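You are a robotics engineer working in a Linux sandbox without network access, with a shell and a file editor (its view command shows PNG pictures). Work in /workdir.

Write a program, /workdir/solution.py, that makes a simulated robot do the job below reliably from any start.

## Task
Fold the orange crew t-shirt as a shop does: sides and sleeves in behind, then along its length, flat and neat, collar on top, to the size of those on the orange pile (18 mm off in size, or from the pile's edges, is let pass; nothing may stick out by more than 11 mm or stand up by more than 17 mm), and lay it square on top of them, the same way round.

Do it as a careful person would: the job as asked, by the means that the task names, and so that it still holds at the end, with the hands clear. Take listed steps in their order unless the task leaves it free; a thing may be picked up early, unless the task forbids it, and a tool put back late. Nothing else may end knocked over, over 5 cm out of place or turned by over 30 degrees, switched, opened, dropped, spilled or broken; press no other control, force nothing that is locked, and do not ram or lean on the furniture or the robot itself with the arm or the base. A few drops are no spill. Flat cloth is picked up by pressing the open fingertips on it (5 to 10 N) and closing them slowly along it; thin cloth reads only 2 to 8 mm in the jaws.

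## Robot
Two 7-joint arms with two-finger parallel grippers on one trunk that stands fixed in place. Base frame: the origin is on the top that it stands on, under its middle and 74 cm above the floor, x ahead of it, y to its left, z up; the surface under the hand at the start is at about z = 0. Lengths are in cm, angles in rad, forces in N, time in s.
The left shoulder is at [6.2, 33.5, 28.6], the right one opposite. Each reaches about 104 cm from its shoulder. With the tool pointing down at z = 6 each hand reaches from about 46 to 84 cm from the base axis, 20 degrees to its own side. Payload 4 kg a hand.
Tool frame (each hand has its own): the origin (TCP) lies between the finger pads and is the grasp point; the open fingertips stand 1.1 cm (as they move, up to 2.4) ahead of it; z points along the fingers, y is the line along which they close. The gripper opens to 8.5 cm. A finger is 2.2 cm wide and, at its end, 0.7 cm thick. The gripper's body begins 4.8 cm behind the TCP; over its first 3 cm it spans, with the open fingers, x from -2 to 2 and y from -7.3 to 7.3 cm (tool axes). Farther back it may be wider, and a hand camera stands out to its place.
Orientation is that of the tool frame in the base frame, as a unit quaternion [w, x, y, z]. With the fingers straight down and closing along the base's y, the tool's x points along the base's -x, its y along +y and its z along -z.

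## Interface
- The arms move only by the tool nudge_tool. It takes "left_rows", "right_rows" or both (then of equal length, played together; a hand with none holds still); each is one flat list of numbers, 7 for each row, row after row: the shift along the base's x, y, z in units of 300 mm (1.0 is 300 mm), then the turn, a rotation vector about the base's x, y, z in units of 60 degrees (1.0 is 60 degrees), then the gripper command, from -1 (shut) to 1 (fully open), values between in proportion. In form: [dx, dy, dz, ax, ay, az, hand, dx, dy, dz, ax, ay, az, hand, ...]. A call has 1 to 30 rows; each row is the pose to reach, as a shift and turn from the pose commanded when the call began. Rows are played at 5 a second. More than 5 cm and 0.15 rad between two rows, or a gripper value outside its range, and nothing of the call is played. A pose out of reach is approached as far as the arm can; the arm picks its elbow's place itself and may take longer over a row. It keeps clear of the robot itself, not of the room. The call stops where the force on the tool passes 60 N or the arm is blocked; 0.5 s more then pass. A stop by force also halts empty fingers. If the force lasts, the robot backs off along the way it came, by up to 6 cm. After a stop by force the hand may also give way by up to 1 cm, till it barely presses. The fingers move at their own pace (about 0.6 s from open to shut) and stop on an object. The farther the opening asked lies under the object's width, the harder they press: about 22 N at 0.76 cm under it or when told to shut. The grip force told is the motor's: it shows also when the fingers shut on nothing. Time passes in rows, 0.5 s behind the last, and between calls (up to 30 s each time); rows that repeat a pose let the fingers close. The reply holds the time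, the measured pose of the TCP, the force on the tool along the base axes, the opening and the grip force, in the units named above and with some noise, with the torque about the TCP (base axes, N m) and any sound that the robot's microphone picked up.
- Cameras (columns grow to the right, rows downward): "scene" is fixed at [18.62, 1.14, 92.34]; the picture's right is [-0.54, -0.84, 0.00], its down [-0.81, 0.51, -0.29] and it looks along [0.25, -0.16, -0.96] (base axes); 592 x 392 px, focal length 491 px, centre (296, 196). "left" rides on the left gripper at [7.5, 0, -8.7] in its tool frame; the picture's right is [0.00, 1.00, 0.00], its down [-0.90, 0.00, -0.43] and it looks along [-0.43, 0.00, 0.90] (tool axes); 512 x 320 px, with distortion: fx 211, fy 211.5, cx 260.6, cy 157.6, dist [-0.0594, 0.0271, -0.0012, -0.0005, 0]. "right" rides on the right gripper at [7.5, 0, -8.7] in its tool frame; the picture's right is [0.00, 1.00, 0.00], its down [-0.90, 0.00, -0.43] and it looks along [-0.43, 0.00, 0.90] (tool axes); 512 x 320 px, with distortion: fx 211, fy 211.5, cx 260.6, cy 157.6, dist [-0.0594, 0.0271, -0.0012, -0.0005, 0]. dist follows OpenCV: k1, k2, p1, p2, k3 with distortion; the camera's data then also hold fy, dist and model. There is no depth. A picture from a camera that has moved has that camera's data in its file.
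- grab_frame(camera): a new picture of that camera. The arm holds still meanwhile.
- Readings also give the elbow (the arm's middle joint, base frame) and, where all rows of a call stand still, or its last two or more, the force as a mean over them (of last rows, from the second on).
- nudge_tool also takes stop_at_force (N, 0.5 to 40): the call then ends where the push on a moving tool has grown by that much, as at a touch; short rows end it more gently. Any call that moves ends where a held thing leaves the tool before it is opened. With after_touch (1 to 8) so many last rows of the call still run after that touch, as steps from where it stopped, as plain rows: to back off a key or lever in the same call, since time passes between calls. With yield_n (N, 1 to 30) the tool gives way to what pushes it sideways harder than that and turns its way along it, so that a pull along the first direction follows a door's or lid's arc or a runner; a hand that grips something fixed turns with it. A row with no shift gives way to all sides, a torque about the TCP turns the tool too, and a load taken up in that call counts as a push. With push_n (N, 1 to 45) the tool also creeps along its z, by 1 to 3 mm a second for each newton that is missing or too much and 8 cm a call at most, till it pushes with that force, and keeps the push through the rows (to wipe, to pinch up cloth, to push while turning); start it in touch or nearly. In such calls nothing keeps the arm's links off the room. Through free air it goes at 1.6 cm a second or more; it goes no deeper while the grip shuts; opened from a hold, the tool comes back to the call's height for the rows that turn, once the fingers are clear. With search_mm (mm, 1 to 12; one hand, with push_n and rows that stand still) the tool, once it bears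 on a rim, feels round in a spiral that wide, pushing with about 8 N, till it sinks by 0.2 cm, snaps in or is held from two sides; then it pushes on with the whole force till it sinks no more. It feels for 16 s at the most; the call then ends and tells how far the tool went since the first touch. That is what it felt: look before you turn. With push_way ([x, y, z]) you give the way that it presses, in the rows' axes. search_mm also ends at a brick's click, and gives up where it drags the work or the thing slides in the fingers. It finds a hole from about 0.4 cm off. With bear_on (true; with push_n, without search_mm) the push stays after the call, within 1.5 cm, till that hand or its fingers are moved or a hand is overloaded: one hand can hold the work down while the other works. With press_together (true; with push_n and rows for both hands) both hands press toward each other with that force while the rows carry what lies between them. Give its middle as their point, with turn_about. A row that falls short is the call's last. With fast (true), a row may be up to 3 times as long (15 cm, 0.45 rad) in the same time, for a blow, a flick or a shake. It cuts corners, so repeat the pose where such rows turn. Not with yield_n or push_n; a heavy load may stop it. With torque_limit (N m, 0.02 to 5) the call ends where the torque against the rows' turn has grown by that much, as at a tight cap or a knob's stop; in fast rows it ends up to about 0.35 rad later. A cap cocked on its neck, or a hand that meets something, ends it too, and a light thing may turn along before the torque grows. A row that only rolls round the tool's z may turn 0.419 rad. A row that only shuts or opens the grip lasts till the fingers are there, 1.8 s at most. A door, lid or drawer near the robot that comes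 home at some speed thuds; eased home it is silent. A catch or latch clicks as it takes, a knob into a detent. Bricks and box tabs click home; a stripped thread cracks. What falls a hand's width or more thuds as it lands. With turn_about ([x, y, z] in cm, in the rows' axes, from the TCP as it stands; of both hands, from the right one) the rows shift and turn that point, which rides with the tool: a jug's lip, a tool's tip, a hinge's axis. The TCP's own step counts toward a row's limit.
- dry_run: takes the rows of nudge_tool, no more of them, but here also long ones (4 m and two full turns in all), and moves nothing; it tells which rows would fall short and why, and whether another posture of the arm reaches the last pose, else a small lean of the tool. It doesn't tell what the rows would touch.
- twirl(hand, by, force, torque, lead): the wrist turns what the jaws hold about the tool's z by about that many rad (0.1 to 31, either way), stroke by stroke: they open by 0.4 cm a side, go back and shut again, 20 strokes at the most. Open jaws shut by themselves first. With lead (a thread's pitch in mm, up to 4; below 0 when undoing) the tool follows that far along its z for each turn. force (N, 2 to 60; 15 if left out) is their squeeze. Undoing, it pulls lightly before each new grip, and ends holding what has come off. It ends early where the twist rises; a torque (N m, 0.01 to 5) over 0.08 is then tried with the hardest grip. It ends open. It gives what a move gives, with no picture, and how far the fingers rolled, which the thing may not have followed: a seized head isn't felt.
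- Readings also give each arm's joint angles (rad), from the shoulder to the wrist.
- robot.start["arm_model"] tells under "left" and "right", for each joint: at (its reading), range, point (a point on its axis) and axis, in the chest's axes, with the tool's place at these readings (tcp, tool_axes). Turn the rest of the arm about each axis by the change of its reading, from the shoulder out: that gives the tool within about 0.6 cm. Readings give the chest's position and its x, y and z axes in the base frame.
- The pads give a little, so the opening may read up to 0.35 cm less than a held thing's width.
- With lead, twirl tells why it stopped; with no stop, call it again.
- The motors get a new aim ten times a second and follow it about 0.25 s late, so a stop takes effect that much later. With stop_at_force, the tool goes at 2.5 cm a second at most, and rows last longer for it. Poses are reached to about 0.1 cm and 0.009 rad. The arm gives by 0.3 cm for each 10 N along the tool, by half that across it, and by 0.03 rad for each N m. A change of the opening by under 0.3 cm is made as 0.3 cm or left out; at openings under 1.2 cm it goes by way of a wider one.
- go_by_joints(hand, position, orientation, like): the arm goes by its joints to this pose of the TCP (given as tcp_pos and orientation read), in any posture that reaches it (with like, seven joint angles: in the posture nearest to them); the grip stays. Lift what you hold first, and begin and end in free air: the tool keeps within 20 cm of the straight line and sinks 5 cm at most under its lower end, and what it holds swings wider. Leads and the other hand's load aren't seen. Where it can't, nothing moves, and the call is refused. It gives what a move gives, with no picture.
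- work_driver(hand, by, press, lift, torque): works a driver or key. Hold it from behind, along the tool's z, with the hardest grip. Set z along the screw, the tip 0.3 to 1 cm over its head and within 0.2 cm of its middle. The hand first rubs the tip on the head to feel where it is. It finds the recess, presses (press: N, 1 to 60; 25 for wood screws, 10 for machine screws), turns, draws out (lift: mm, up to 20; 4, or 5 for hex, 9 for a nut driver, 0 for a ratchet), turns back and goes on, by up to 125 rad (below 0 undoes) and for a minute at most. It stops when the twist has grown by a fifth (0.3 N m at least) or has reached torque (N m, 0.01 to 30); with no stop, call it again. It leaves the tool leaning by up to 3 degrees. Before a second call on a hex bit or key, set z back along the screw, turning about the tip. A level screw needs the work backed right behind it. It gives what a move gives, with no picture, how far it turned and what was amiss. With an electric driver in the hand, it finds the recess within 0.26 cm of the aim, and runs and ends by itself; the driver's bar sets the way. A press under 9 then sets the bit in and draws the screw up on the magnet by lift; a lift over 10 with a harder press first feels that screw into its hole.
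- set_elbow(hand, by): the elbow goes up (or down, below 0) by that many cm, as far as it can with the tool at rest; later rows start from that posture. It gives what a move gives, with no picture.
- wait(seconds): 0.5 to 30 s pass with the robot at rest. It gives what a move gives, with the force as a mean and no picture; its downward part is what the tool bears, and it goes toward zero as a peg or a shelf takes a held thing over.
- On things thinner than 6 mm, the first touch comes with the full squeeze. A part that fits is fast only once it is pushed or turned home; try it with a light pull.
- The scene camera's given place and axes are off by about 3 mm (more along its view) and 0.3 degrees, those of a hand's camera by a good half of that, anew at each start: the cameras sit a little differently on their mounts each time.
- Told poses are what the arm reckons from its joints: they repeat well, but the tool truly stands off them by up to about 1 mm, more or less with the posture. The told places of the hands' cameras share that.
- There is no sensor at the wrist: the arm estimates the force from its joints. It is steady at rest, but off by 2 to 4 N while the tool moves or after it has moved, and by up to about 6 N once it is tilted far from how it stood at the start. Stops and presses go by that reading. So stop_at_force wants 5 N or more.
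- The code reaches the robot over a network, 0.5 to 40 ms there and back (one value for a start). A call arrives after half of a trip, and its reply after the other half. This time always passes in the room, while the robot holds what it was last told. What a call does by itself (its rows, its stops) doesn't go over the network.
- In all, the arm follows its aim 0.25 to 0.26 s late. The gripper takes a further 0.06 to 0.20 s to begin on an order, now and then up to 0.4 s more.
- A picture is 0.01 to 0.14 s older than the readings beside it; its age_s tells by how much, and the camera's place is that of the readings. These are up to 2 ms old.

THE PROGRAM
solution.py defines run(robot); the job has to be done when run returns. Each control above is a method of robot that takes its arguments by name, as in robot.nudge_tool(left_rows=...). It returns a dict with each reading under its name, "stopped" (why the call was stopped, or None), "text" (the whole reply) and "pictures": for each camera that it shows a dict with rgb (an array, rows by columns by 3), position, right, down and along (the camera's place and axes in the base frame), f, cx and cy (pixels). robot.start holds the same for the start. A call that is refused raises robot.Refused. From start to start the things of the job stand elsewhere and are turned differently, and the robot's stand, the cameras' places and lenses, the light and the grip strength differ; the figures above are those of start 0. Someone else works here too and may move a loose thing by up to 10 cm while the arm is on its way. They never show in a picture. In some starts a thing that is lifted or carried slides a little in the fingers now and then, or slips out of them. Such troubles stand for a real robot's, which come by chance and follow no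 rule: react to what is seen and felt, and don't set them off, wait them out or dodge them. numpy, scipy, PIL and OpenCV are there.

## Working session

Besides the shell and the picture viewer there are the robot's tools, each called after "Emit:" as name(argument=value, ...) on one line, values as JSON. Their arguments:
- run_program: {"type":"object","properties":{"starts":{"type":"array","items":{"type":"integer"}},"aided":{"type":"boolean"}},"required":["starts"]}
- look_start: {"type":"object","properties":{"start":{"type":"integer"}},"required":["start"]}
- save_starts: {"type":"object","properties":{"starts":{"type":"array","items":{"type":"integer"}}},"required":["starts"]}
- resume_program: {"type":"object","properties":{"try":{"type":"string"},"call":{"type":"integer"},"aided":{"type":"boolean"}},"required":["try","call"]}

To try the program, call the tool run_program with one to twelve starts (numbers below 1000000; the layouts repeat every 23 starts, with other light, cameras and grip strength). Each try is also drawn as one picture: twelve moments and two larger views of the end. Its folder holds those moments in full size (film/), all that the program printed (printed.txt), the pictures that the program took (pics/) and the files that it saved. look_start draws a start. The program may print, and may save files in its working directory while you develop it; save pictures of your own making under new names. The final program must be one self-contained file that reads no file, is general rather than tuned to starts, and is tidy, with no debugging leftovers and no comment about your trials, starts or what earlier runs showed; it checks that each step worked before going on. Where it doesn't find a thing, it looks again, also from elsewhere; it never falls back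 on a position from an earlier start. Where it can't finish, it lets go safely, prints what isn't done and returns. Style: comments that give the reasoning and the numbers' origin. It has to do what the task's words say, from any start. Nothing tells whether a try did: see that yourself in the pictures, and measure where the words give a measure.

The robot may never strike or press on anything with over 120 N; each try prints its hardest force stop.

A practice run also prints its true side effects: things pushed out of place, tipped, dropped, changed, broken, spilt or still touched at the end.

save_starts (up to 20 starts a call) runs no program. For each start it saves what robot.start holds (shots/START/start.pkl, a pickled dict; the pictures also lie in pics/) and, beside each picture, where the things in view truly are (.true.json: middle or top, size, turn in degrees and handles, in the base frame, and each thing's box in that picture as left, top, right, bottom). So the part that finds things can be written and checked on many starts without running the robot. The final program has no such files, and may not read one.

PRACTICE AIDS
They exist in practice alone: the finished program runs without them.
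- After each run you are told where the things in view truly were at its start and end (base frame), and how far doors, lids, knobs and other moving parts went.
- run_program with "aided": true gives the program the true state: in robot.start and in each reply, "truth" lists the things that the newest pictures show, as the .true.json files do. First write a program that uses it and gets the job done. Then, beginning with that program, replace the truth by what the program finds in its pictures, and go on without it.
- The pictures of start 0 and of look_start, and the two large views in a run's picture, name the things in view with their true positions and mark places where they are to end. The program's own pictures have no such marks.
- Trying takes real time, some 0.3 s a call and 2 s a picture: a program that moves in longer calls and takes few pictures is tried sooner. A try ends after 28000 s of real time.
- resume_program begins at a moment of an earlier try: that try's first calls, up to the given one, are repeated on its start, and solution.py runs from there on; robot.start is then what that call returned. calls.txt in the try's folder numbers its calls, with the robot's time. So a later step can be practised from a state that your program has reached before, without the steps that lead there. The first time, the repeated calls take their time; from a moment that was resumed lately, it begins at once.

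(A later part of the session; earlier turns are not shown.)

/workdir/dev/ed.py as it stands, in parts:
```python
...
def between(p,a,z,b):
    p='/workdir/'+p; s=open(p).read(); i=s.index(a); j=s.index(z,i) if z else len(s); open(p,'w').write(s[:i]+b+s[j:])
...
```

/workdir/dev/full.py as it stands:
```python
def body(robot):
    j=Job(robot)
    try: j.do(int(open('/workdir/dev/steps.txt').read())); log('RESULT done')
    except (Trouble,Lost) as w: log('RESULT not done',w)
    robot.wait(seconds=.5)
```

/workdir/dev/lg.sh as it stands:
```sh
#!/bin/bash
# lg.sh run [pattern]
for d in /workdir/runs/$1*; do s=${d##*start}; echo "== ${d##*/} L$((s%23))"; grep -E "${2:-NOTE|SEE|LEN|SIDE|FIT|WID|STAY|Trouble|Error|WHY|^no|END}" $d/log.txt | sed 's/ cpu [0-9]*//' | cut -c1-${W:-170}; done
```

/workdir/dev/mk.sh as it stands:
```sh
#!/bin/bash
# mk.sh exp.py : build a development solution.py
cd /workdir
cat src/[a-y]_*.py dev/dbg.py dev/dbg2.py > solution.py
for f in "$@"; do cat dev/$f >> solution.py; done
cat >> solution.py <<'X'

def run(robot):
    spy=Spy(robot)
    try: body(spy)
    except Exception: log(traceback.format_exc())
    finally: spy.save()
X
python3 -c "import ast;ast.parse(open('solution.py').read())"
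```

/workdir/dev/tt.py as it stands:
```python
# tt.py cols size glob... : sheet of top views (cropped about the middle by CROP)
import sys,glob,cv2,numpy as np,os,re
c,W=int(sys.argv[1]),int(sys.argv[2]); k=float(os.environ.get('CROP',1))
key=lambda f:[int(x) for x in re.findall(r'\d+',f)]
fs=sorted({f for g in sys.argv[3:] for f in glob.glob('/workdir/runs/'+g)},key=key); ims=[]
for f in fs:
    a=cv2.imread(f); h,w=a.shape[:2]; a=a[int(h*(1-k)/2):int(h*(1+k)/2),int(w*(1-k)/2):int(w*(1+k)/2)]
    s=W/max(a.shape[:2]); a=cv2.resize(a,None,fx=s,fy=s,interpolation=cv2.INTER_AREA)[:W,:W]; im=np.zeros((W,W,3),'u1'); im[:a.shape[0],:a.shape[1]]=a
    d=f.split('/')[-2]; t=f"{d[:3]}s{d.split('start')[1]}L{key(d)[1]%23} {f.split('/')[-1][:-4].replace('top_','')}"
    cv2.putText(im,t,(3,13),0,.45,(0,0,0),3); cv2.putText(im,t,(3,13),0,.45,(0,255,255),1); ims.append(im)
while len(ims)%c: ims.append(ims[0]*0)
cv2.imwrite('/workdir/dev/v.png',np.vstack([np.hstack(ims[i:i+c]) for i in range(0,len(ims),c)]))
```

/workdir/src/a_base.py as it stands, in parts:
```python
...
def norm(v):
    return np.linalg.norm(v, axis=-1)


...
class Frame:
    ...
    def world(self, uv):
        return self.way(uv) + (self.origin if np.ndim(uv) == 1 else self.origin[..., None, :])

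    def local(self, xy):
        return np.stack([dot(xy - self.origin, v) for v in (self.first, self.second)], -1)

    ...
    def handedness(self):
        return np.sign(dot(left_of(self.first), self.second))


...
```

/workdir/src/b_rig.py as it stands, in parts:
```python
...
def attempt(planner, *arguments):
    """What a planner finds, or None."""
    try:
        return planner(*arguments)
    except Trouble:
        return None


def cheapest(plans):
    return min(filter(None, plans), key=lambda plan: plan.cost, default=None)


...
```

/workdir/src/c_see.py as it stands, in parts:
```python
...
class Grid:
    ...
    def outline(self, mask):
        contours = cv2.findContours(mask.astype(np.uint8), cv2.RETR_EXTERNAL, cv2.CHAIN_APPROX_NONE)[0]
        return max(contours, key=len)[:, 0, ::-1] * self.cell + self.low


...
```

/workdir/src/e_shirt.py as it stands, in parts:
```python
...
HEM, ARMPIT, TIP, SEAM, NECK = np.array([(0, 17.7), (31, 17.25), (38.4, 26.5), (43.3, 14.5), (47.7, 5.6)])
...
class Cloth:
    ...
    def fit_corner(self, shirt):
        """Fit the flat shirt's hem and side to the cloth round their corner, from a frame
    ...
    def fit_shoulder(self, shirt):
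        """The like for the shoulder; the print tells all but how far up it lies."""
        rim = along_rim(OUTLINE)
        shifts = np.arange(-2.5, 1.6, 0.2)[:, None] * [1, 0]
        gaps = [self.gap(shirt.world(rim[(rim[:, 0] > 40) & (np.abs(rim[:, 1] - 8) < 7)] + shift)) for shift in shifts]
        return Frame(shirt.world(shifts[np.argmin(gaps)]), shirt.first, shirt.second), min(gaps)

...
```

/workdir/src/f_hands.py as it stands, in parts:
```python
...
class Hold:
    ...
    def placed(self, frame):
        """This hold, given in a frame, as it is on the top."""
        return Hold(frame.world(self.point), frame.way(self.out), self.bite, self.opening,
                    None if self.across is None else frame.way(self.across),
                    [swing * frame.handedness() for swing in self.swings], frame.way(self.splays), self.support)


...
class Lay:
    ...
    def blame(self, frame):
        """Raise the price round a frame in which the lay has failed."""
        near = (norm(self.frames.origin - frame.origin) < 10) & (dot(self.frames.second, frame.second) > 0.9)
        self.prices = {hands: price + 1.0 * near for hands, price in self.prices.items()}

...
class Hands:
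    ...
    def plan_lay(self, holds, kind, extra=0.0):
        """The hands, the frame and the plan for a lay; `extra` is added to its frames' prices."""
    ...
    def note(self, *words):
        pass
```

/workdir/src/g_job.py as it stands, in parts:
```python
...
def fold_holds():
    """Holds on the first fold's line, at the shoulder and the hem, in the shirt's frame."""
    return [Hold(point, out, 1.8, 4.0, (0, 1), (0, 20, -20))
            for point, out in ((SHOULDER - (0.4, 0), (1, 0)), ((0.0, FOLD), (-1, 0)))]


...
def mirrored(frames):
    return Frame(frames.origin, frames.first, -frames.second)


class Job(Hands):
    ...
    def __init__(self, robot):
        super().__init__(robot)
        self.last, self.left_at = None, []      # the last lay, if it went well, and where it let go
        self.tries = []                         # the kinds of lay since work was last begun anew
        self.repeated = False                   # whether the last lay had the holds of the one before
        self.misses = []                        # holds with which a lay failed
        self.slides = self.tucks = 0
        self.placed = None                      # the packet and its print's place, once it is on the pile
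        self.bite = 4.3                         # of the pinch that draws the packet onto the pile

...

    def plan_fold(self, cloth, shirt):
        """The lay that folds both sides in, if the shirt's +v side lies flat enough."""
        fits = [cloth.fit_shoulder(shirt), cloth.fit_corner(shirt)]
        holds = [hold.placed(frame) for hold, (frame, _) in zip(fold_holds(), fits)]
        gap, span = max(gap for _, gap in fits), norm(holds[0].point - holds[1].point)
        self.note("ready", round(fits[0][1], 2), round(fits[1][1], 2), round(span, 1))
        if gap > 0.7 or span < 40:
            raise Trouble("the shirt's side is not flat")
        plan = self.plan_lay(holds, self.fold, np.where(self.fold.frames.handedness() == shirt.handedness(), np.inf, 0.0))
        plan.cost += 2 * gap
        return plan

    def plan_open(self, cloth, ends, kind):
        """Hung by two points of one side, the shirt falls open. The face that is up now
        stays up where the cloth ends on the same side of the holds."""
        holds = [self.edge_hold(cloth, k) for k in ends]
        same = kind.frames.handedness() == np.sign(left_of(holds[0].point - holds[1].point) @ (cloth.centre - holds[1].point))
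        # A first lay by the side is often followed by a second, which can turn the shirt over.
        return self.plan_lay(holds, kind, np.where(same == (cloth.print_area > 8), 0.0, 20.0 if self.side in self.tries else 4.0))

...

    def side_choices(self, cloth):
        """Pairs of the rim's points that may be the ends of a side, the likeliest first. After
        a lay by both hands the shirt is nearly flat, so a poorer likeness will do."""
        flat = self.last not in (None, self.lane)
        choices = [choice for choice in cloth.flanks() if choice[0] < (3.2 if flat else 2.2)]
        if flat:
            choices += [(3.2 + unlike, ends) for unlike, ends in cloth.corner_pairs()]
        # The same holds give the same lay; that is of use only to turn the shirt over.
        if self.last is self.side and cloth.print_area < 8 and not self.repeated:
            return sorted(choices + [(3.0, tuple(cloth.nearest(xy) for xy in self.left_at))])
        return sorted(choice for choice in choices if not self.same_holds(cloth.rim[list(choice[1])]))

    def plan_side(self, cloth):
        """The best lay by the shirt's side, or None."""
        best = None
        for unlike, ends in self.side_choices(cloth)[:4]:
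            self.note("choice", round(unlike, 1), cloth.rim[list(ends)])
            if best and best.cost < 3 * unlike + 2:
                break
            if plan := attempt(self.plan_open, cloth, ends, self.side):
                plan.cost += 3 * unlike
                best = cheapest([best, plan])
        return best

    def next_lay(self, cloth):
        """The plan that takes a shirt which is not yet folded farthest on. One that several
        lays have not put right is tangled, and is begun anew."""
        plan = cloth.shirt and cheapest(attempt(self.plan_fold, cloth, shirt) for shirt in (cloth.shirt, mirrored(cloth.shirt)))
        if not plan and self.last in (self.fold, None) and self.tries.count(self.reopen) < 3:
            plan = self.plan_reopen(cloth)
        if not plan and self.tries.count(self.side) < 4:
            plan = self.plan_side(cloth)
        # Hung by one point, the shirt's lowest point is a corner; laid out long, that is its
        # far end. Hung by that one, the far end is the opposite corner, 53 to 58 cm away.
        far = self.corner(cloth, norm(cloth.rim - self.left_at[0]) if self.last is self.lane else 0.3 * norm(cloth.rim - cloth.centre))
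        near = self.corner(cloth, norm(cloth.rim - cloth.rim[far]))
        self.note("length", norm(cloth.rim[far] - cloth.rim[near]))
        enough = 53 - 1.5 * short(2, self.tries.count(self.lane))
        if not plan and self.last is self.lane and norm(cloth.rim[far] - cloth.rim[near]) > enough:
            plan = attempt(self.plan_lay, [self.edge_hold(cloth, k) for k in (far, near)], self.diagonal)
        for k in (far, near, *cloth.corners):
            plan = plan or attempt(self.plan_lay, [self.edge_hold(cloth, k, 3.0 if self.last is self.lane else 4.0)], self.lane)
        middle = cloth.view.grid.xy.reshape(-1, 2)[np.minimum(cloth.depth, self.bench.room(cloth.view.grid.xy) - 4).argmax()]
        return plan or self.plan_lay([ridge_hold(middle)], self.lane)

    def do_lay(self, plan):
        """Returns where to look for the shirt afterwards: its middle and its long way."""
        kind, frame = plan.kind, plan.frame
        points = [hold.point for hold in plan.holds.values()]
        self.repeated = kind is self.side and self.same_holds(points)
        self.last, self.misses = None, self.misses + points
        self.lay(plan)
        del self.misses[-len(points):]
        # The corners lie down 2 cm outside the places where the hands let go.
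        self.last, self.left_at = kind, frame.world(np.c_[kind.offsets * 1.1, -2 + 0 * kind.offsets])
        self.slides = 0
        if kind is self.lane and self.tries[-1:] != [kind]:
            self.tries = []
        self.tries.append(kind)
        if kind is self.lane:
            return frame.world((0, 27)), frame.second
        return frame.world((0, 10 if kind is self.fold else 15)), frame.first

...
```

```bash
cd /workdir; export OMP_NUM_THREADS=1; python3 - <<'E'
import sys; sys.path.insert(0,'dev'); from ed import *
between(G,'    def plan_fold(self','    def plan_open','''    def flat_sides(self, cloth):
        """For each side of the shirt that lies flat enough for the side folds: the holds,
        the handedness that has it for the +v side, and how far it is off the flat outline."""
        found = []
        for shirt in (cloth.shirt, mirrored(cloth.shirt)) if cloth.shirt else ():
            fits = [cloth.fit_shoulder(shirt), cloth.fit_corner(shirt)]
            holds = [hold.placed(frame) for hold, (frame, _) in zip(fold_holds(), fits)]
            gap, span = max(gap for _, gap in fits), norm(holds[0].point - holds[1].point)
            self.note("ready", round(fits[0][1], 2), round(fits[1][1], 2), round(span, 1), shirt.local(fits[1][0].world(HEM)))
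            if gap < 0.7 and span > 40:
                found.append((holds, shirt.handedness(), gap))
        return found

    def plan_fold(self, holds, handedness, gap):
        """The lay that folds both sides in and leaves the print on top."""
        plan = self.plan_lay(holds, self.fold, np.where(self.fold.frames.handedness() == handedness, np.inf, 0.0))
        plan.cost += 2 * gap
        return plan

''')
sub(G,'''    def side_choices(self, cloth):''','''    def side_choices(self, cloth, misplaced):''')
sub(G,'''        # The same holds give the same lay; that is of use only to turn the shirt over.
        if self.last is self.side and cloth.print_area < 8 and not self.repeated:''','''        # The same holds give the same lay; that is of use only to move the shirt or turn it over.
        if self.last is self.side and (misplaced or (cloth.print_area < 8 and not self.repeated)):''')
sub(G,'''    def plan_side(self, cloth):''','''    def plan_side(self, cloth, misplaced):''')
sub(G,'self.side_choices(cloth)[:4]','self.side_choices(cloth, misplaced)[:4]')
sub(G,'''        plan = cloth.shirt and cheapest(attempt(self.plan_fold, cloth, shirt) for shirt in (cloth.shirt, mirrored(cloth.shirt)))
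''','''        flat = self.flat_sides(cloth)
        plan = cheapest(attempt(self.plan_fold, *side) for side in flat)
        if flat and not plan and self.last:     # it lies well, but out of the arms' reach
            self.last.blame(self.ended_in)
''')
sub(G,'plan = self.plan_side(cloth)','plan = self.plan_side(cloth, bool(flat))')
sub(G,'''        self.last, self.left_at = None, []      # the last lay, if it went well, and where it let go
''','''        self.last = None                        # the kind of the last lay, if it went well,
        self.ended_in = self.left_at = None     # its frame, and where it left the held points
''')
sub(G,'''        self.slides = 0
        if kind is self.lane and''','''        self.ended_in, self.slides = frame, 0
        if kind is self.lane and''')
E
dev/mk.sh full.py; python3 dev/sim.py 21,8 'NOTE lay,RESULT,Trouble,NOTE onpile,NOTE packet,NOTE stations,NOTE berth,Error'
```

```text
== 21 119s
NOTE stations 51 [3.1, 4.6, 5.0, 5.5, 5.7, 6.2, 7.3] cpu 61
NOTE lay ('left',) [24.0, -22.0] 0 -90 64 0.41 0.38 0.37 cpu 70
NOTE lay ('left', 'right') [22.0, 4.0] 90 180 34 5.0 3.72 1.64 cpu 74
NOTE lay ('left', 'right') [24.0, 4.0] 100 -170 13 3.68 3.34 2.2 cpu 79
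NOTE lay ('left', 'right') [42.0, -4.0] 40 -50 13 3.99 3.23 2.75 cpu 82
NOTE lay ('left',) [30.0, -6.0] 10 -80 64 1.62 0.82 0.42 cpu 85
NOTE lay ('left', 'right') [24.0, 6.0] 90 180 40 3.57 3.2 1.99 cpu 88
NOTE lay ('right', 'left') [24.0, 6.0] -80 -170 13 5.63 4.38 2.75 cpu 94
NOTE lay ('right',) [68.0, 22.0] 130 40 64 0.69 0.68 0.53 cpu 96
NOTE lay ('right', 'left') [50.0, 2.0] -130 -40 29 3.45 3.25 3.09 cpu 98
NOTE lay ('left', 'right') [42.0, -4.0] 40 -50 13 3.17 3.03 2.75 cpu 100
NOTE lay ('left',) [30.0, -6.0] 10 -80 64 1.62 0.82 0.42 cpu 103
NOTE lay ('left', 'right') [24.0, 6.0] 90 180 40 3.57 3.2 1.99 cpu 106
NOTE lay ('right', 'left') [24.0, 6.0] -80 -170 13 5.63 4.38 2.75 cpu 111
NOTE lay ('right',) [68.0, 22.0] 130 40 64 0.69 0.68 0.53 cpu 113
NOTE lay ('right', 'left') [50.0, 2.0] -130 -40 29 3.45 3.25 3.09 cpu 115
NOTE lay ('left', 'right') [48.0, 2.0] 40 -50 13 2.86 2.82 2.78 cpu 117
RESULT not done the shirt would not come out neat enough
== 8 157s
NOTE stations 53 [2.6, 3.1, 3.2, 3.6, 3.8, 4.3, 4.7] cpu 124
NOTE lay ('left',) [28.0, -32.0] 0 -90 64 0.2 0.17 0.16 cpu 133
NOTE lay ('left', 'right') [16.0, 42.0] 110 -160 24 3.72 3.42 3.23 cpu 134
NOTE lay ('left', 'right') [18.0, 28.0] 100 -170 13 4.33 4.22 3.23 cpu 143
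NOTE lay ('left', 'right') [34.0, 0.0] 90 0 10 4.92 4.67 4.33 cpu 145
NOTE lay ('left', 'right') [34.0, 24.0] 90 0 -6 3.26 2.96 2.59 cpu 146
NOTE packet [25.6, 9.8] -90 [24.0, 20.8] -0.1 0.93 [-0.0, -0.0] 0.1 0.99 cpu 150
NOTE berth [18.0, 58.2] 6 2 301 cpu 151
NOTE packet [25.0, 56.0] -42 [24.0, 21.0] -0.2 0.93 [-0.0, 0.0] -0.1 0.98 cpu 152
NOTE berth [17.9, 58.1] 6 2 88 cpu 153
NOTE packet [17.9, 58.1] 6 [24.0, 21.0] -0.1 0.93 [-0.0, 0.0] -0.1 0.98 cpu 154
NOTE berth [17.9, 58.1] 6 2 2 cpu 154
NOTE onpile [-0.4, -0.3, -0.3, -0.3] [0.4, 0.4] [-0.0, -0.0] 0.1 0.93 cpu 155
RESULT done
```

```bash
cd /workdir; grep -E "NOTE (lay|ready|choice|length)|SEE" /tmp/mock_start21/log.txt | cut -c1-150 | sed -n 1,60p; ls /tmp/mock_start21 | head -20
```

```text
SEE heap area 280 print 0 unseen 0.0 centre [27.4  0.3]
NOTE length 22.74 cpu 70
NOTE lay ('left',) [24.0, -22.0] 0 -90 64 0.41 0.38 0.37 cpu 70
SEE lane area 587 print 0 unseen 0.0 centre [24.   5.5]
NOTE length 55.61 cpu 71
NOTE lay ('left', 'right') [22.0, 4.0] 90 180 34 5.0 3.72 1.64 cpu 74
SEE diag area 938 print 0 unseen 0.0 centre [33.5  3.7]
NOTE choice 1.1 [[51.4, 3.4], [22.4, -24.1]] cpu 75
NOTE lay ('left', 'right') [24.0, 4.0] 100 -170 13 3.68 3.34 2.2 cpu 79
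NOTE choice 1.7 [[54.1, -5.7], [22.4, -24.1]] cpu 79
NOTE length 56.81 cpu 79
SEE side area 933 print 0 unseen 0.0 centre [34.3  3.7]
NOTE choice 3.0 [[19.2, 24.4], [25.7, -16.3]] cpu 80
NOTE lay ('left', 'right') [42.0, -4.0] 40 -50 13 3.99 3.23 2.75 cpu 82
NOTE choice 4.6 [[25.7, -16.3], [47.7, 14.2]] cpu 82
NOTE length 47.35 cpu 82
SEE side area 949 print 16 unseen 0.0 centre [33.5  2.4]
NOTE choice 4.2 [[27.7, -18.4], [32.5, 20.6]] cpu 83
NOTE length 48.14 cpu 84
NOTE lay ('left',) [30.0, -6.0] 10 -80 64 1.62 0.82 0.42 cpu 85
SEE lane area 569 print 0 unseen 0.0 centre [25.2 20.8]
NOTE length 55.05 cpu 86
NOTE lay ('left', 'right') [24.0, 6.0] 90 180 40 3.57 3.2 1.99 cpu 88
SEE diag area 1054 print 0 unseen 0.0 centre [36.6  2.8]
NOTE choice 4.1 [[58.2, 16.3], [24.6, 34.2]] cpu 89
NOTE lay ('right', 'left') [24.0, 6.0] -80 -170 13 5.63 4.38 2.75 cpu 94
NOTE choice 5.7 [[24.4, -22.6], [52.0, -4.7]] cpu 94
NOTE length 56.77 cpu 94
SEE side area 955 print 73 unseen 0.0 centre [34.9  3. ]
NOTE ready 1.5 13.72 26.9 [17.1, 9.4] cpu 95
NOTE ready 0.84 0.08 45.2 [-0.0, 17.8] cpu 95
NOTE choice 5.2 [[26.5, -14.8], [47.4, 14.3]] cpu 95
NOTE choice 5.4 [[52.2, -7.4], [29.9, 28.1]] cpu 95
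NOTE choice 5.6 [[47.4, 14.3], [18.9, 25.7]] cpu 95
NOTE choice 6.1 [[40.0, -18.1], [47.4, 14.3]] cpu 95
NOTE length 44.98 cpu 95
NOTE lay ('right',) [68.0, 22.0] 130 40 64 0.69 0.68 0.53 cpu 96
SEE lane area 572 print 0 unseen 0.0 centre [46.7  4. ]
NOTE length 55.41 cpu 97
NOTE lay ('right', 'left') [50.0, 2.0] -130 -40 29 3.45 3.25 3.09 cpu 98
SEE diag area 587 print 0 unseen 0.0 centre [42.3  6.3]
NOTE choice 1.8 [[22.5, 11.4], [32.1, -17.7]] cpu 99
NOTE lay ('left', 'right') [42.0, -4.0] 40 -50 13 3.17 3.03 2.75 cpu 100
NOTE choice 3.9 [[22.5, 11.4], [60.2, 23.3]] cpu 100
NOTE length 55.33 cpu 100
SEE side area 949 print 16 unseen 0.0 centre [33.5  2.4]
NOTE choice 4.2 [[27.7, -18.4], [32.5, 20.6]] cpu 101
NOTE length 48.14 cpu 101
NOTE lay ('left',) [30.0, -6.0] 10 -80 64 1.62 0.82 0.42 cpu 103
SEE lane area 569 print 0 unseen 0.0 centre [25.2 20.8]
NOTE length 55.05 cpu 104
NOTE lay ('left', 'right') [24.0, 6.0] 90 180 40 3.57 3.2 1.99 cpu 106
SEE diag area 1054 print 0 unseen 0.0 centre [36.6  2.8]
NOTE choice 4.1 [[58.2, 16.3], [24.6, 34.2]] cpu 107
NOTE lay ('right', 'left') [24.0, 6.0] -80 -170 13 5.63 4.38 2.75 cpu 111
NOTE choice 5.7 [[24.4, -22.6], [52.0, -4.7]] cpu 111
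NOTE length 56.77 cpu 111
SEE side area 955 print 73 unseen 0.0 centre [34.9  3. ]
NOTE ready 1.5 13.72 26.9 [17.1, 9.4] cpu 113
NOTE ready 0.84 0.08 45.2 [-0.0, 17.8] cpu 113
log.txt
pics.pkl
plan_02_lay.png
plan_04_lay.png
plan_06_lay.png
plan_08_lay.png
plan_10_lay.png
plan_12_lay.png
plan_14_lay.png
plan_16_lay.png
plan_18_lay.png
plan_20_lay.png
plan_22_lay.png
plan_24_lay.png
plan_26_lay.png
plan_28_lay.png
plan_30_lay.png
plan_32_lay.png
states.pkl
top_01_heap.png
```

Emit:
run_program(starts=[552,556,557,559,560,563,564,567,568,570,573,574], aided=true)

```text
start 552: the program ran to its end; ended at 645 s after 288 calls; force stops 0; side effects: none; picture: runs/088_start552/film.png
truly, at the start (base frame, cm): orange crew t-shirt middle [42.4, -1.8, 3.0], its own corners (two of the hem, then the upper outer ends) [[50.2, -3.7, 0.2], [43.5, 1.1, 0.5], [43.5, 6.8, 0.1], [48.0, -10.6, 0.1]], the middle of its top edge [32.5, 0.6, 0.9], 18% lying open; folded orange t-shirt middle [31.6, 28.5, 3.1], turned 113.0 degrees; folded orange t-shirt middle [30.8, 27.5, 1.0], turned 111.0 degrees
truly, at the end (base frame, cm): orange crew t-shirt middle [42.1, -16.5, 1.2], its own corners (two of the hem, then the upper outer ends) [[44.4, 7.6, 0.2], [43.4, -10.5, 1.6], [35.2, -45.8, 0.8], [50.7, -1.1, 0.1]], the middle of its top edge [42.4, -24.0, 0.7], 44% lying open

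start 556: the program ran to its end; ended at 727 s after 332 calls; force stops 0; side effects: none; picture: runs/088_start556/film.png
truly, at the start (base frame, cm): orange crew t-shirt middle [19.6, -3.7, 3.0], its own corners (two of the hem, then the upper outer ends) [[24.4, -10.1, 0.2], [22.2, -2.1, 0.5], [25.8, 2.3, 0.1], [18.4, -14.1, 0.1]], the middle of its top edge [13.3, 4.3, 0.9], 18% lying open; folded orange t-shirt middle [46.7, 35.0, 3.1], turned 63.0 degrees; folded orange t-shirt middle [45.1, 34.7, 1.0], turned 61.0 degrees
truly, at the end (base frame, cm): orange crew t-shirt middle [41.4, 5.0, 0.9], its own corners (two of the hem, then the upper outer ends) [[28.9, -22.4, 0.2], [36.5, 1.7, 0.4], [66.4, 15.9, 2.6], [21.9, 5.9, 0.1]], the middle of its top edge [43.1, 23.2, 0.2], 56% lying open; folded orange t-shirt middle [47.4, 36.5, 3.1], turned 66.0 degrees; folded orange t-shirt middle [45.3, 35.1, 1.0], turned 61.0 degrees

start 557: the program ran to its end; ended at 367 s after 167 calls; force stops 0; side effects: none; picture: runs/088_start557/film.png
truly, at the start (base frame, cm): orange crew t-shirt middle [55.5, 28.2, 3.0], its own corners (two of the hem, then the upper outer ends) [[56.4, 20.2, 0.2], [58.6, 28.2, 0.5], [63.9, 30.2, 0.1], [49.2, 19.8, 0.1]], the middle of its top edge [54.2, 38.3, 0.9], 18% lying open; folded orange t-shirt middle [74.5, 50.3, 3.1], turned 56.0 degrees; folded orange t-shirt middle [72.8, 50.1, 1.0], turned 54.0 degrees
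truly, at the end (base frame, cm): orange crew t-shirt middle [75.8, 50.1, 5.4], its own corners (two of the hem, then the upper outer ends) [[62.6, 51.4, 4.3], [69.5, 58.3, 4.3], [71.5, 51.3, 4.7], [73.3, 54.5, 5.3]], the middle of its top edge [67.4, 57.5, 4.3], 26% lying open; folded orange t-shirt middle [74.5, 50.3, 3.1], turned 56.0 degrees; folded orange t-shirt middle [72.8, 50.1, 1.0], turned 54.0 degrees

start 559: the program ran to its end; ended at 673 s after 293 calls; force stops 0; side effects: none; picture: runs/088_start559/film.png
truly, at the start (base frame, cm): orange crew t-shirt middle [42.5, 20.8, 3.0], its own corners (two of the hem, then the upper outer ends) [[44.7, 13.1, 0.2], [45.6, 21.3, 0.5], [50.5, 24.1, 0.1], [37.6, 11.5, 0.1]], the middle of its top edge [39.6, 30.6, 0.9], 18% lying open; folded orange t-shirt middle [70.7, 48.5, 3.1], turned 50.0 degrees; folded orange t-shirt middle [69.3, 48.8, 1.0], turned 47.0 degrees
truly, at the end (base frame, cm): orange crew t-shirt middle [31.7, 6.2, 1.2], its own corners (two of the hem, then the upper outer ends) [[37.6, 28.5, 2.8], [39.7, 27.5, 0.4], [32.4, 2.4, 0.6], [36.0, 1.0, 0.8]], the middle of its top edge [24.4, -14.8, 0.2], 41% lying open

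start 560: the program ran to its end; ended at 688 s after 289 calls; force stops 0; side effects: none; picture: runs/088_start560/film.png
truly, at the start (base frame, cm): orange crew t-shirt middle [17.5, 57.6, 3.0], its own corners (two of the hem, then the upper outer ends) [[25.4, 56.3, 0.2], [18.3, 60.6, 0.5], [17.9, 66.2, 0.1], [23.8, 49.2, 0.1]], the middle of its top edge [7.4, 59.1, 0.9], 18% lying open
truly, at the end (base frame, cm): orange crew t-shirt middle [23.5, 40.9, 0.8], its own corners (two of the hem, then the upper outer ends) [[8.8, 67.0, 0.2], [22.2, 51.1, 1.0], [27.3, 12.9, 1.3], [34.1, 58.8, 0.1]], the middle of its top edge [37.8, 31.7, 0.2], 52% lying open; folded orange t-shirt middle [15.3, 85.2, 3.1], turned 93.0 degrees; folded orange t-shirt middle [14.3, 84.5, 1.0], turned 91.0 degrees

start 563: the program ran to its end; ended at 484 s after 212 calls; force stops 0; side effects: none; picture: runs/088_start563/film.png
truly, at the start (base frame, cm): orange crew t-shirt middle [40.6, 15.5, 3.0], its own corners (two of the hem, then the upper outer ends) [[42.6, 7.7, 0.2], [43.7, 15.9, 0.5], [48.7, 18.6, 0.1], [35.5, 6.3, 0.1]], the middle of its top edge [38.0, 25.3, 0.9], 18% lying open; folded orange t-shirt middle [53.0, 46.0, 3.1], turned 62.0 degrees; folded orange t-shirt middle [51.4, 45.8, 1.0], turned 59.0 degrees
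truly, at the end (base frame, cm): orange crew t-shirt middle [53.9, 45.5, 5.5], its own corners (two of the hem, then the upper outer ends) [[40.6, 42.7, 5.1], [50.8, 52.0, 4.3], [47.0, 44.2, 5.9], [50.5, 48.9, 6.3]], the middle of its top edge [45.7, 53.1, 4.3], 26% lying open; folded orange t-shirt middle [53.2, 46.3, 3.1], turned 62.0 degrees; folded orange t-shirt middle [51.6, 46.0, 1.0], turned 59.0 degrees

start 564: the program ran to its end; ended at 699 s after 319 calls; force stops 0; side effects: none; picture: runs/088_start564/film.png
truly, at the start (base frame, cm): orange crew t-shirt middle [48.2, 19.3, 3.0], its own corners (two of the hem, then the upper outer ends) [[54.7, 14.5, 0.2], [50.3, 21.5, 0.5], [52.4, 26.8, 0.1], [50.1, 9.0, 0.1]], the middle of its top edge [39.9, 25.2, 0.9], 18% lying open
truly, at the end (base frame, cm): orange crew t-shirt middle [52.6, 28.9, 1.5], its own corners (two of the hem, then the upper outer ends) [[56.6, 16.4, 0.7], [43.5, 24.3, 0.1], [52.6, 23.8, 0.5], [47.6, 26.9, 2.3]], the middle of its top edge [48.1, 18.1, 0.3], 26% lying open; folded orange t-shirt middle [72.0, 53.8, 3.1], turned 33.0 degrees; folded orange t-shirt middle [71.5, 54.7, 1.0], turned 30.0 degrees

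start 567: the program ran to its end; ended at 644 s after 313 calls; force stops 0; side effects: none; picture: runs/088_start567/film.png
truly, at the start (base frame, cm): orange crew t-shirt middle [36.8, 10.6, 3.0], its own corners (two of the hem, then the upper outer ends) [[38.2, 2.7, 0.2], [39.9, 10.8, 0.5], [45.1, 13.1, 0.1], [31.0, 1.8, 0.1]], the middle of its top edge [34.9, 20.6, 0.9], 18% lying open; folded orange t-shirt middle [54.4, 37.1, 3.1], turned 24.0 degrees; folded orange t-shirt middle [53.5, 37.6, 1.0], turned 22.0 degrees
truly, at the end (base frame, cm): orange crew t-shirt middle [30.8, 12.3, 0.7], its own corners (two of the hem, then the upper outer ends) [[22.1, -17.5, 1.9], [43.0, 7.1, 1.1], [24.3, 36.9, 0.5], [50.3, 1.6, 0.5]], the middle of its top edge [40.4, 27.3, 0.2], 56% lying open; folded orange t-shirt middle [53.5, 37.6, 1.0], turned 22.0 degrees; folded orange t-shirt middle [54.4, 37.1, 3.1], turned 24.0 degrees

start 568: the program ran to its end; ended at 381 s after 153 calls; force stops 0; side effects: none; picture: runs/088_start568/film.png
truly, at the start (base frame, cm): orange crew t-shirt middle [46.8, 30.3, 3.0], its own corners (two of the hem, then the upper outer ends) [[50.9, 23.4, 0.2], [49.6, 31.6, 0.5], [53.7, 35.6, 0.1], [44.5, 20.1, 0.1]], the middle of its top edge [41.5, 39.0, 0.9], 18% lying open; folded orange t-shirt middle [67.7, 53.9, 3.1], turned 53.0 degrees; folded orange t-shirt middle [66.1, 54.0, 1.0], turned 50.0 degrees
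truly, at the end (base frame, cm): orange crew t-shirt middle [67.5, 53.4, 5.4], its own corners (two of the hem, then the upper outer ends) [[55.2, 48.8, 2.5], [67.2, 64.8, 4.3], [62.5, 53.8, 5.6], [64.5, 58.2, 5.2]], the middle of its top edge [60.3, 61.6, 4.4], 28% lying open; folded orange t-shirt middle [67.7, 53.9, 3.1], turned 53.0 degrees; folded orange t-shirt middle [66.1, 54.0, 1.0], turned 50.0 degrees

start 570: the program ran to its end; ended at 631 s after 294 calls; force stops 0; side effects: none; picture: runs/088_start570/film.png
truly, at the start (base frame, cm): orange crew t-shirt middle [31.3, -23.5, 3.0], its own corners (two of the hem, then the upper outer ends) [[39.4, -24.0, 0.2], [31.9, -20.5, 0.5], [30.8, -14.9, 0.1], [38.5, -31.2, 0.1]], the middle of its top edge [21.2, -23.1, 0.9], 18% lying open; folded orange t-shirt middle [24.3, 13.8, 3.1], turned 91.0 degrees; folded orange t-shirt middle [23.4, 13.3, 1.0], turned 89.0 degrees
truly, at the end (base frame, cm): orange crew t-shirt middle [26.4, -38.1, 0.8], its own corners (two of the hem, then the upper outer ends) [[39.2, -15.5, 0.4], [30.8, -14.1, 0.2], [26.8, -49.1, 0.1], [21.6, -48.8, 0.5]], the middle of its top edge [19.2, -59.3, 0.7], 53% lying open; folded orange t-shirt middle [24.3, 13.8, 3.1], turned 91.0 degrees; folded orange t-shirt middle [23.4, 13.3, 1.0], turned 89.0 degrees

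start 573: the program ran to its end; ended at 654 s after 284 calls; force stops 0; side effects: none; picture: runs/088_start573/film.png
truly, at the start (base frame, cm): orange crew t-shirt middle [27.4, -0.4, 3.0], its own corners (two of the hem, then the upper outer ends) [[29.8, -8.1, 0.2], [30.4, 0.2, 0.5], [35.3, 3.2, 0.1], [22.8, -9.8, 0.1]], the middle of its top edge [24.2, 9.3, 0.9], 18% lying open; folded orange t-shirt middle [43.6, 28.3, 3.1], turned 19.0 degrees; folded orange t-shirt middle [42.5, 28.6, 1.0], turned 16.0 degrees
truly, at the end (base frame, cm): orange crew t-shirt middle [23.4, -0.4, 1.4], its own corners (two of the hem, then the upper outer ends) [[31.2, 13.9, 2.3], [27.7, 23.6, 0.8], [27.4, 17.0, 2.1], [28.1, -24.4, 1.7]], the middle of its top edge [21.1, -9.3, 2.3], 37% lying open

start 574: the program ran to its end; ended at 507 s after 221 calls; force stops 0; side effects: none; picture: runs/088_start574/film.png
truly, at the start (base frame, cm): orange crew t-shirt middle [46.0, 11.8, 3.0], its own corners (two of the hem, then the upper outer ends) [[46.9, 3.9, 0.2], [49.0, 11.8, 0.5], [54.4, 13.8, 0.1], [39.7, 3.4, 0.1]], the middle of its top edge [44.7, 21.9, 0.9], 18% lying open; folded orange t-shirt middle [67.5, 50.9, 3.1], turned 60.0 degrees; folded orange t-shirt middle [65.9, 50.7, 1.0], turned 57.0 degrees
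truly, at the end (base frame, cm): orange crew t-shirt middle [67.8, 50.0, 5.4], its own corners (two of the hem, then the upper outer ends) [[56.2, 53.5, 4.3], [62.5, 58.9, 4.3], [63.0, 51.8, 5.3], [65.0, 54.6, 5.0]], the middle of its top edge [58.3, 57.1, 4.3], 27% lying open; folded orange t-shirt middle [67.5, 50.9, 3.1], turned 60.0 degrees; folded orange t-shirt middle [65.9, 50.7, 1.0], turned 57.0 degrees
```

```bash
cd /workdir; for d in runs/088*; do s=${d##*start}; echo "$s L$((s%23)): $(grep -E '^SEE|NOTE Trouble|RESULT|NOTE onpile' $d/log.txt | awk '{if($1=="SEE")printf "%s ",$2; else if($2=="Trouble") printf "[T:%s %s %s %s] ",$4,$5,$6,$7; else if ($2=="onpile") printf "ONPILE "; else printf "%s ",$0}')"; done; W=250 dev/lg.sh 088 'onpile|TRUTH|NOTE packet|NOTE strip|Error'
```

```text
552 L0: heap lane lane diag side strip tucked packet badpacket lane lane lane lane diag side strip tucked packet badpacket lane RESULT not done the shirt would not come out neat enough 
556 L4: heap lane lane lane diag side side lane diag side strip strip tucked packet packet packet [T:in row 18 (left] ONPILE lane lane lane RESULT not done the shirt would not come out neat enough 
557 L5: heap lane lane diag side strip tucked packet packet packet ONPILE RESULT done 
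559 L7: heap lane lane lane [T:in row 14 (left] unknown lane diag side side strip tucked packet packet badpacket lane lane lane lane lane RESULT not done the shirt would not come out neat enough 
560 L8: heap lane lane diag side side side side lane lane lane lane lane diag lane lane RESULT not done the shirt would not come out neat enough 
563 L11: heap lane lane lane lane diag side strip strip tucked packet packet packet ONPILE RESULT done 
564 L12: heap lane lane [T:in row 14 (left] unknown side strip reopen strip tucked packet packet ONPILE lane lane lane lane diag side strip RESULT not done the shirt would not come out neat enough 
567 L15: heap lane lane diag side lane diag side side lane diag side lane diag side lane RESULT not done the shirt would not come out neat enough 
568 L16: heap lane lane diag side strip tucked packet packet ONPILE RESULT done 
570 L18: heap lane lane lane lane diag side side side strip tucked lane lane lane diag side RESULT not done the shirt would not come out neat enough 
573 L21: heap lane lane diag lane diag side side side side lane [T:pose was not reached] unknown lane lane diag [T:cloth is no longer] unknown RESULT not done the shirt would not come out neat enough 
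574 L22: heap lane lane lane diag side strip reopen strip strip tucked packet packet ONPILE RESULT done 
== 088_start552 L0
NOTE strip 52.7 [5.5, 7.7, 13.1, 17.6, 26.2, 35.2, 36.7, 34.8, 35.0] [-1.5, -7.7] [-0.6, -1.7, 0.2, 0.3, -7.6]
NOTE strip 46.9 [23.5, 25.5, 26.5, 26.2, 25.7, 25.2, 26.2, 27.1, 25.5] [-3.6, -4.3] [1.4, -0.5, -0.4, 0.1, 0.0]
NOTE strip 47.7 [19.8, 19.5, 19.5, 19.5, 19.5, 19.3, 19.0, 19.3, 19.3] [-1.3, -1.1] [-0.2, 0.3, -0.2, -0.1, 0.3]
NOTE packet [40.7, -47.1] -106 [23.3, 23.7] 0.2 0.93 [-0.6, 2.7] -7.7 0.89
NOTE strip 23.2 [20.3, 22.0, 23.0, 22.6, 18.4, 0.0, 0.0, 0.0, 0.0] [5.2, -11.5] [-0.2, -0.0, 1.1, 0.0, 0.0]
NOTE strip 46.2 [28.3, 30.1, 30.6, 29.6, 29.1, 28.8, 28.6, 28.6, 28.6] [-4.0, -2.7] [0.7, -0.1, 0.3, -0.1, 0.5]
NOTE strip 47.7 [19.6, 19.7, 19.4, 19.3, 19.2, 20.1, 19.9, 20.0, 19.7] [0.9, 1.8] [-0.2, 0.1, 0.2, -0.2, 0.7]
NOTE packet [43.4, -1.9] 81 [23.2, 24.6] -0.0 0.91 [-0.4, -1.5] -2.6 0.84
NOTE strip 24.3 [18.3, 21.9, 21.6, 21.9, 20.3, 0.0, 0.0, 0.0, 0.0] [-3.9, 12.9] [1.0, -0.2, 0.6, 0.0, 0.0]
== 088_start556 L4
NOTE strip 45.2 [24.1, 23.5, 22.5, 23.0, 23.0, 22.8, 22.8, 23.2, 18.9] [-6.7, -6.5] [-0.1, 0.5, 0.0, -0.2, -1.7]
NOTE strip 47.5 [19.7, 19.9, 19.6, 19.0, 19.4, 19.7, 20.3, 19.8, 18.8] [-0.3, -0.7] [-0.4, 0.1, 0.1, -0.2, 0.2]
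NOTE strip 46.6 [19.0, 19.9, 20.1, 19.5, 19.7, 20.1, 20.4, 19.6, 18.0] [-0.4, -0.8] [-0.5, 0.2, 0.1, -0.1, 0.3]
NOTE packet [40.7, 6.4] 55 [24.5, 21.2] 0.1 0.88 [0.6, -0.2] 2.9 0.9
NOTE packet [33.9, 8.0] -3 [24.3, 20.8] 0.1 0.89 [0.5, -0.0] 0.8 0.9
NOTE packet [33.8, 10.2] -25 [24.2, 20.8] 0.0 0.9 [0.5, 0.0] 0.3 0.9
TRUTH c [ 0.8 -3.3] top 8.1 corners [[9.8, -13.2], [8.8, 6.3], [-8.3, 8.7], [-10.2, -11.3]] own [[-10.1, -5.8], [-5.9, 6.8], [-4.6, 0.2], [-1.5, -1.4], [-11.8, -1.5]] pile moved [-0.2  1.4]
NOTE onpile [-0.4, 1.3, -1.0, 0.6] [0.1, 2.0] [0.4, -0.4] -1.0 0.89
== 088_start557 L5
NOTE strip 50.0 [7.1, 9.8, 14.0, 18.4, 27.5, 36.0, 38.6, 40.6, 39.0] [2.2, 7.2] [0.5, 1.6, -0.2, -0.6, 9.7]
NOTE strip 46.2 [34.2, 33.4, 32.8, 32.0, 31.2, 31.0, 32.2, 32.4, 30.4] [2.2, 1.1] [-0.6, 0.2, 0.2, -0.1, 0.5]
NOTE strip 47.6 [18.2, 18.9, 19.4, 19.6, 19.5, 19.4, 19.2, 18.9, 18.7] [-0.4, -0.9] [0.2, -0.1, -0.2, 0.1, 0.3]
NOTE packet [29.0, -4.9] -119 [24.2, 20.6] 0.1 0.91 [-1.0, 1.7] -1.6 0.89
NOTE packet [58.8, 26.7] -56 [23.6, 20.6] -0.0 0.92 [-1.2, 1.4] -0.8 0.9
NOTE packet [58.9, 27.3] -36 [23.6, 20.8] -0.1 0.92 [-1.2, 1.3] -0.7 0.9
TRUTH c [1.2 0.6] top 7.7 corners [[11.6, -8.6], [10.9, 10.5], [-9.1, 10.8], [-8.5, -10.2]] own [[-10.5, -5.7], [-8.6, 3.8], [-3.0, -0.8], [-3.3, 2.8], [-9.9, 2.0]] pile moved [-0.2 -0.2]
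NOTE onpile [-0.9, -0.2, -0.5, 0.2] [0.6, 0.8] [0.9, 0.9] -1.1 0.93
== 088_start559 L7
NOTE strip 45.6 [29.3, 27.9, 26.9, 27.5, 27.7, 27.5, 27.6, 28.2, 24.5] [0.5, 1.4] [-1.8, 1.0, 0.4, -0.3, 0.2]
NOTE strip 46.4 [30.1, 30.4, 30.6, 30.1, 30.1, 29.6, 29.2, 29.9, 29.0] [0.7, 0.8] [-0.7, 0.1, 0.4, -0.1, -0.4]
NOTE strip 47.7 [18.3, 18.7, 19.0, 19.4, 19.4, 19.3, 19.0, 18.8, 18.3] [-0.6, -1.1] [0.1, -0.0, -0.2, 0.0, 0.4]
NOTE packet [53.7, 20.6] 60 [23.3, 22.1] -0.0 0.93 [-1.3, 1.5] -1.1 0.89
NOTE packet [51.9, 25.7] -13 [23.0, 22.1] -0.1 0.93 [-1.4, 1.6] -1.6 0.89
NOTE strip 22.6 [19.5, 19.9, 20.6, 21.2, 15.7, 0.0, 0.0, 0.0, 0.0] [-1.1, -0.7] [-0.1, 0.1, -1.6, 0.0, 0.0]
== 088_start560 L8
== 088_start563 L11
NOTE strip 52.6 [7.2, 10.6, 13.4, 27.2, 30.8, 29.2, 28.2, 26.7, 27.0] [0.4, -9.7] [-2.2, -2.3, 3.4, -0.8, -7.9]
NOTE strip 45.9 [24.9, 24.4, 23.3, 23.1, 22.6, 22.5, 24.4, 25.3, 22.7] [-6.6, -6.7] [0.8, 0.3, -0.8, 0.5, -0.3]
NOTE strip 47.5 [20.5, 20.8, 20.8, 20.2, 19.6, 19.4, 19.1, 18.9, 18.5] [-1.0, -1.8] [0.1, 0.0, -0.0, -0.1, 0.3]
NOTE strip 47.5 [20.4, 20.5, 20.5, 20.0, 19.5, 19.2, 19.0, 18.9, 18.6] [-1.0, -1.7] [0.1, 0.0, -0.0, -0.1, 0.4]
NOTE packet [37.8, 18.3] 61 [23.6, 22.0] 0.3 0.92 [-2.3, 1.4] 1.5 0.88
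NOTE packet [40.0, 20.1] -3 [23.3, 21.9] 0.1 0.93 [-2.3, 1.5] 0.1 0.89
NOTE packet [39.9, 21.3] -27 [23.2, 21.9] 0.4 0.93 [-2.4, 1.5] 0.1 0.9
TRUTH c [ 1.  -0.4] top 8.3 corners [[11.6, -9.9], [8.7, 9.2], [-9.0, 10.4], [-6.8, -12.2]] own [[-9.4, -9.1], [-4.8, 3.9], [-4.5, -4.8], [-3.6, 1.0], [-9.8, 2.5]] pile moved [-0.4  0.1]
NOTE onpile [-1.4, 1.3, -0.2, 0.5] [1.2, 1.3] [1.2, 1.0] -0.5 0.93
== 088_start564 L12
NOTE strip 45.0 [30.1, 29.6, 30.5, 30.9, 30.9, 31.6, 31.9, 31.7, 27.3] [2.8, 1.2] [-1.5, 0.5, 0.4, -0.3, 0.6]
NOTE strip 47.9 [20.9, 20.4, 19.5, 19.5, 19.5, 19.6, 20.0, 20.3, 20.0] [-0.7, -3.3] [-0.3, 0.1, -0.0, -0.0, -0.1]
NOTE strip 46.3 [21.0, 21.9, 22.7, 23.1, 23.9, 24.9, 32.5, 35.5, 28.5] [-7.7, -6.7] [1.3, 0.0, -1.3, 1.0, -3.1]
NOTE strip 47.1 [19.4, 18.9, 18.8, 18.7, 19.1, 19.4, 19.4, 19.6, 19.6] [-0.4, -0.9] [0.3, -0.1, -0.1, 0.0, 0.1]
NOTE packet [32.2, -9.5] -129 [24.3, 22.3] 0.1 0.91 [-1.1, 1.7] -1.2 0.86
NOTE packet [48.0, 39.0] -59 [24.0, 22.4] -0.1 0.92 [-1.2, 1.4] 0.0 0.86
TRUTH c [0.9 1.2] top 7.3 corners [[11.7, 11.2], [-8.9, 12.8], [-11.1, -10.2], [11.4, -7.9]] own [[-11.3, -6.5], [-9.2, 4.1], [-3.5, -2.3], [-4.9, 3.4], [-9.9, 3.1]] pile moved [-0.1 -0.1]
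NOTE onpile [-0.8, -0.1, 0.1, 2.0] [0.8, 2.0] [0.9, 1.8] -3.0 0.92
NOTE strip 45.2 [30.7, 30.9, 31.4, 32.1, 31.2, 30.3, 34.4, 33.0, 27.4] [-3.2, -1.8] [0.7, -0.0, -0.7, 0.9, -1.1]
NOTE strip 47.0 [18.9, 18.9, 18.6, 18.6, 18.9, 19.1, 18.8, 18.2, 17.7] [-1.3, -0.4] [0.1, -0.1, 0.0, -0.0, 0.2]
== 088_start567 L15
NOTE strip 50.9 [4.6, 8.3, 12.2, 16.4, 29.1, 33.9, 33.7, 32.2, 31.4] [2.1, 9.0] [1.0, 1.8, -2.4, 0.4, 7.9]
NOTE strip 45.0 [14.0, 30.2, 26.6, 26.4, 26.1, 25.7, 26.0, 26.9, 26.1] [4.3, 2.8] [5.2, -0.5, -0.0, 0.5, 0.2]
NOTE strip 52.2 [4.3, 9.1, 14.2, 19.2, 30.6, 35.9, 35.9, 34.8, 35.2] [1.3, 8.0] [2.1, 1.8, -1.7, -0.1, 8.6]
NOTE strip 45.1 [28.4, 28.1, 27.8, 27.6, 27.8, 28.4, 29.9, 30.6, 29.6] [3.3, 1.4] [-0.4, 0.2, 0.0, -0.2, -0.1]
NOTE strip 47.6 [19.5, 24.4, 24.9, 26.0, 27.7, 28.5, 28.6, 29.1, 29.2] [4.7, 1.6] [2.1, -0.1, -0.5, 0.3, 1.5]
NOTE strip 45.6 [21.9, 23.7, 25.2, 26.3, 26.7, 26.1, 25.6, 25.7, 23.7] [-2.2, -2.6] [1.0, -0.1, -0.6, -0.0, 1.2]
NOTE strip 43.4 [26.2, 25.3, 25.2, 25.4, 25.4, 25.2, 25.0, 25.3, 19.8] [-2.4, -2.4] [1.5, -0.4, -0.3, 0.0, -1.1]
== 088_start568 L16
NOTE strip 51.0 [5.3, 9.3, 14.3, 18.7, 29.8, 37.7, 37.3, 39.3, 36.8] [1.1, 7.3] [1.5, 1.8, -0.9, 0.2, 8.2]
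NOTE strip 46.2 [29.8, 29.2, 27.9, 27.0, 26.3, 25.6, 25.9, 28.4, 25.9] [5.6, 3.9] [-0.2, -0.2, 0.2, 0.4, -0.1]
NOTE strip 47.5 [19.8, 19.6, 19.2, 19.1, 19.0, 19.2, 19.3, 19.2, 18.8] [-0.1, -0.4] [-0.2, 0.1, 0.1, -0.0, -0.3]
NOTE packet [26.6, 3.9] -108 [23.6, 22.1] 0.1 0.92 [-1.7, 0.6] -0.2 0.88
NOTE packet [50.6, 31.8] -40 [23.4, 22.0] -0.1 0.92 [-1.9, 0.5] 0.0 0.89
TRUTH c [ 0.1 -0.5] top 8.4 corners [[9.7, -11.5], [9.8, 9.3], [-8.6, 11.6], [-11.1, -9.1]] own [[-6.9, -11.6], [-7.0, 8.4], [-4.1, -3.2], [-5.1, 1.5], [-10.5, 1.7]] pile moved [-0.  -0.1]
NOTE onpile [-0.1, 1.6, -1.4, 0.9] [1.1, 1.6] [0.5, 1.0] -6.5 0.92
== 088_start570 L18
NOTE strip 51.2 [4.2, 9.7, 14.1, 18.3, 29.9, 36.3, 34.8, 33.2, 34.1] [-0.3, -7.6] [-1.3, -2.0, 2.1, -0.4, -8.5]
NOTE strip 47.5 [24.5, 25.3, 25.1, 25.4, 24.9, 25.9, 27.6, 28.2, 26.7] [-3.1, -4.2] [0.5, -0.1, 0.0, 0.1, -0.1]
NOTE strip 41.3 [28.6, 30.0, 31.3, 30.9, 29.6, 28.9, 31.7, 31.5, 0.0] [-1.4, -0.8] [1.1, -0.7, 0.2, -0.3, 6.6]
NOTE strip 47.5 [31.0, 32.0, 31.9, 31.3, 30.4, 30.2, 32.4, 31.9, 30.7] [-0.2, 0.2] [0.5, -0.3, 0.1, -0.3, -0.2]
NOTE strip 49.0 [18.8, 19.0, 19.3, 18.8, 19.5, 19.8, 19.8, 19.5, 19.5] [-1.7, -0.8] [-0.3, 0.3, 0.1, -0.1, 0.1]
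NOTE strip 47.3 [27.3, 27.3, 27.0, 27.0, 26.8, 26.0, 24.8, 25.0, 24.8] [-3.7, -3.9] [0.1, -0.1, -0.0, 0.2, 0.7]
== 088_start573 L21
== 088_start574 L22
NOTE strip 45.7 [29.4, 28.4, 28.3, 28.4, 28.1, 28.3, 28.3, 28.4, 27.0] [1.7, 1.5] [-0.8, 0.3, 0.2, 0.0, -0.5]
NOTE strip 48.5 [19.7, 19.9, 19.7, 19.6, 19.0, 18.8, 18.8, 18.9, 19.0] [-1.1, -3.3] [-0.2, -0.0, -0.1, 0.0, -0.2]
NOTE strip 50.3 [19.3, 33.8, 33.1, 32.2, 31.5, 31.0, 30.6, 35.2, 36.9] [6.6, 2.9] [5.7, -1.4, 0.1, 1.3, -0.9]
NOTE strip 48.0 [18.5, 18.8, 19.0, 19.2, 19.1, 18.9, 18.5, 18.7, 18.7] [-0.3, 0.6] [-0.2, 0.2, 0.1, -0.0, -0.2]
NOTE strip 48.1 [18.4, 18.9, 19.1, 19.1, 18.7, 18.7, 18.9, 18.7, 18.7] [-0.1, 0.1] [-0.3, 0.1, 0.1, -0.2, -0.3]
NOTE packet [58.2, 20.4] 47 [24.4, 20.8] 0.1 0.92 [-0.7, -0.4] 1.0 0.91
NOTE packet [53.6, 26.6] -29 [24.0, 20.7] 0.1 0.93 [-0.9, -0.1] -0.2 0.92
TRUTH c [ 0.7 -0.6] top 7.4 corners [[11.3, -10.3], [10.5, 8.5], [-9.2, 10.5], [-9.8, -10.5]] own [[-11.1, -3.4], [-8.3, 4.4], [-4.3, -1.5], [-4.0, 2.0], [-11.1, 0.8]] pile moved [-0.3 -0.1]
NOTE onpile [-0.3, 0.4, -0.4, -0.4] [0.3, 0.9] [0.6, 0.1] -2.2 0.93
```

```bash
cd /workdir; python3 dev/tt.py 9 220 '088_start55[269]/top_*' '088_start560/top_*'
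```

```text
(no output)
```

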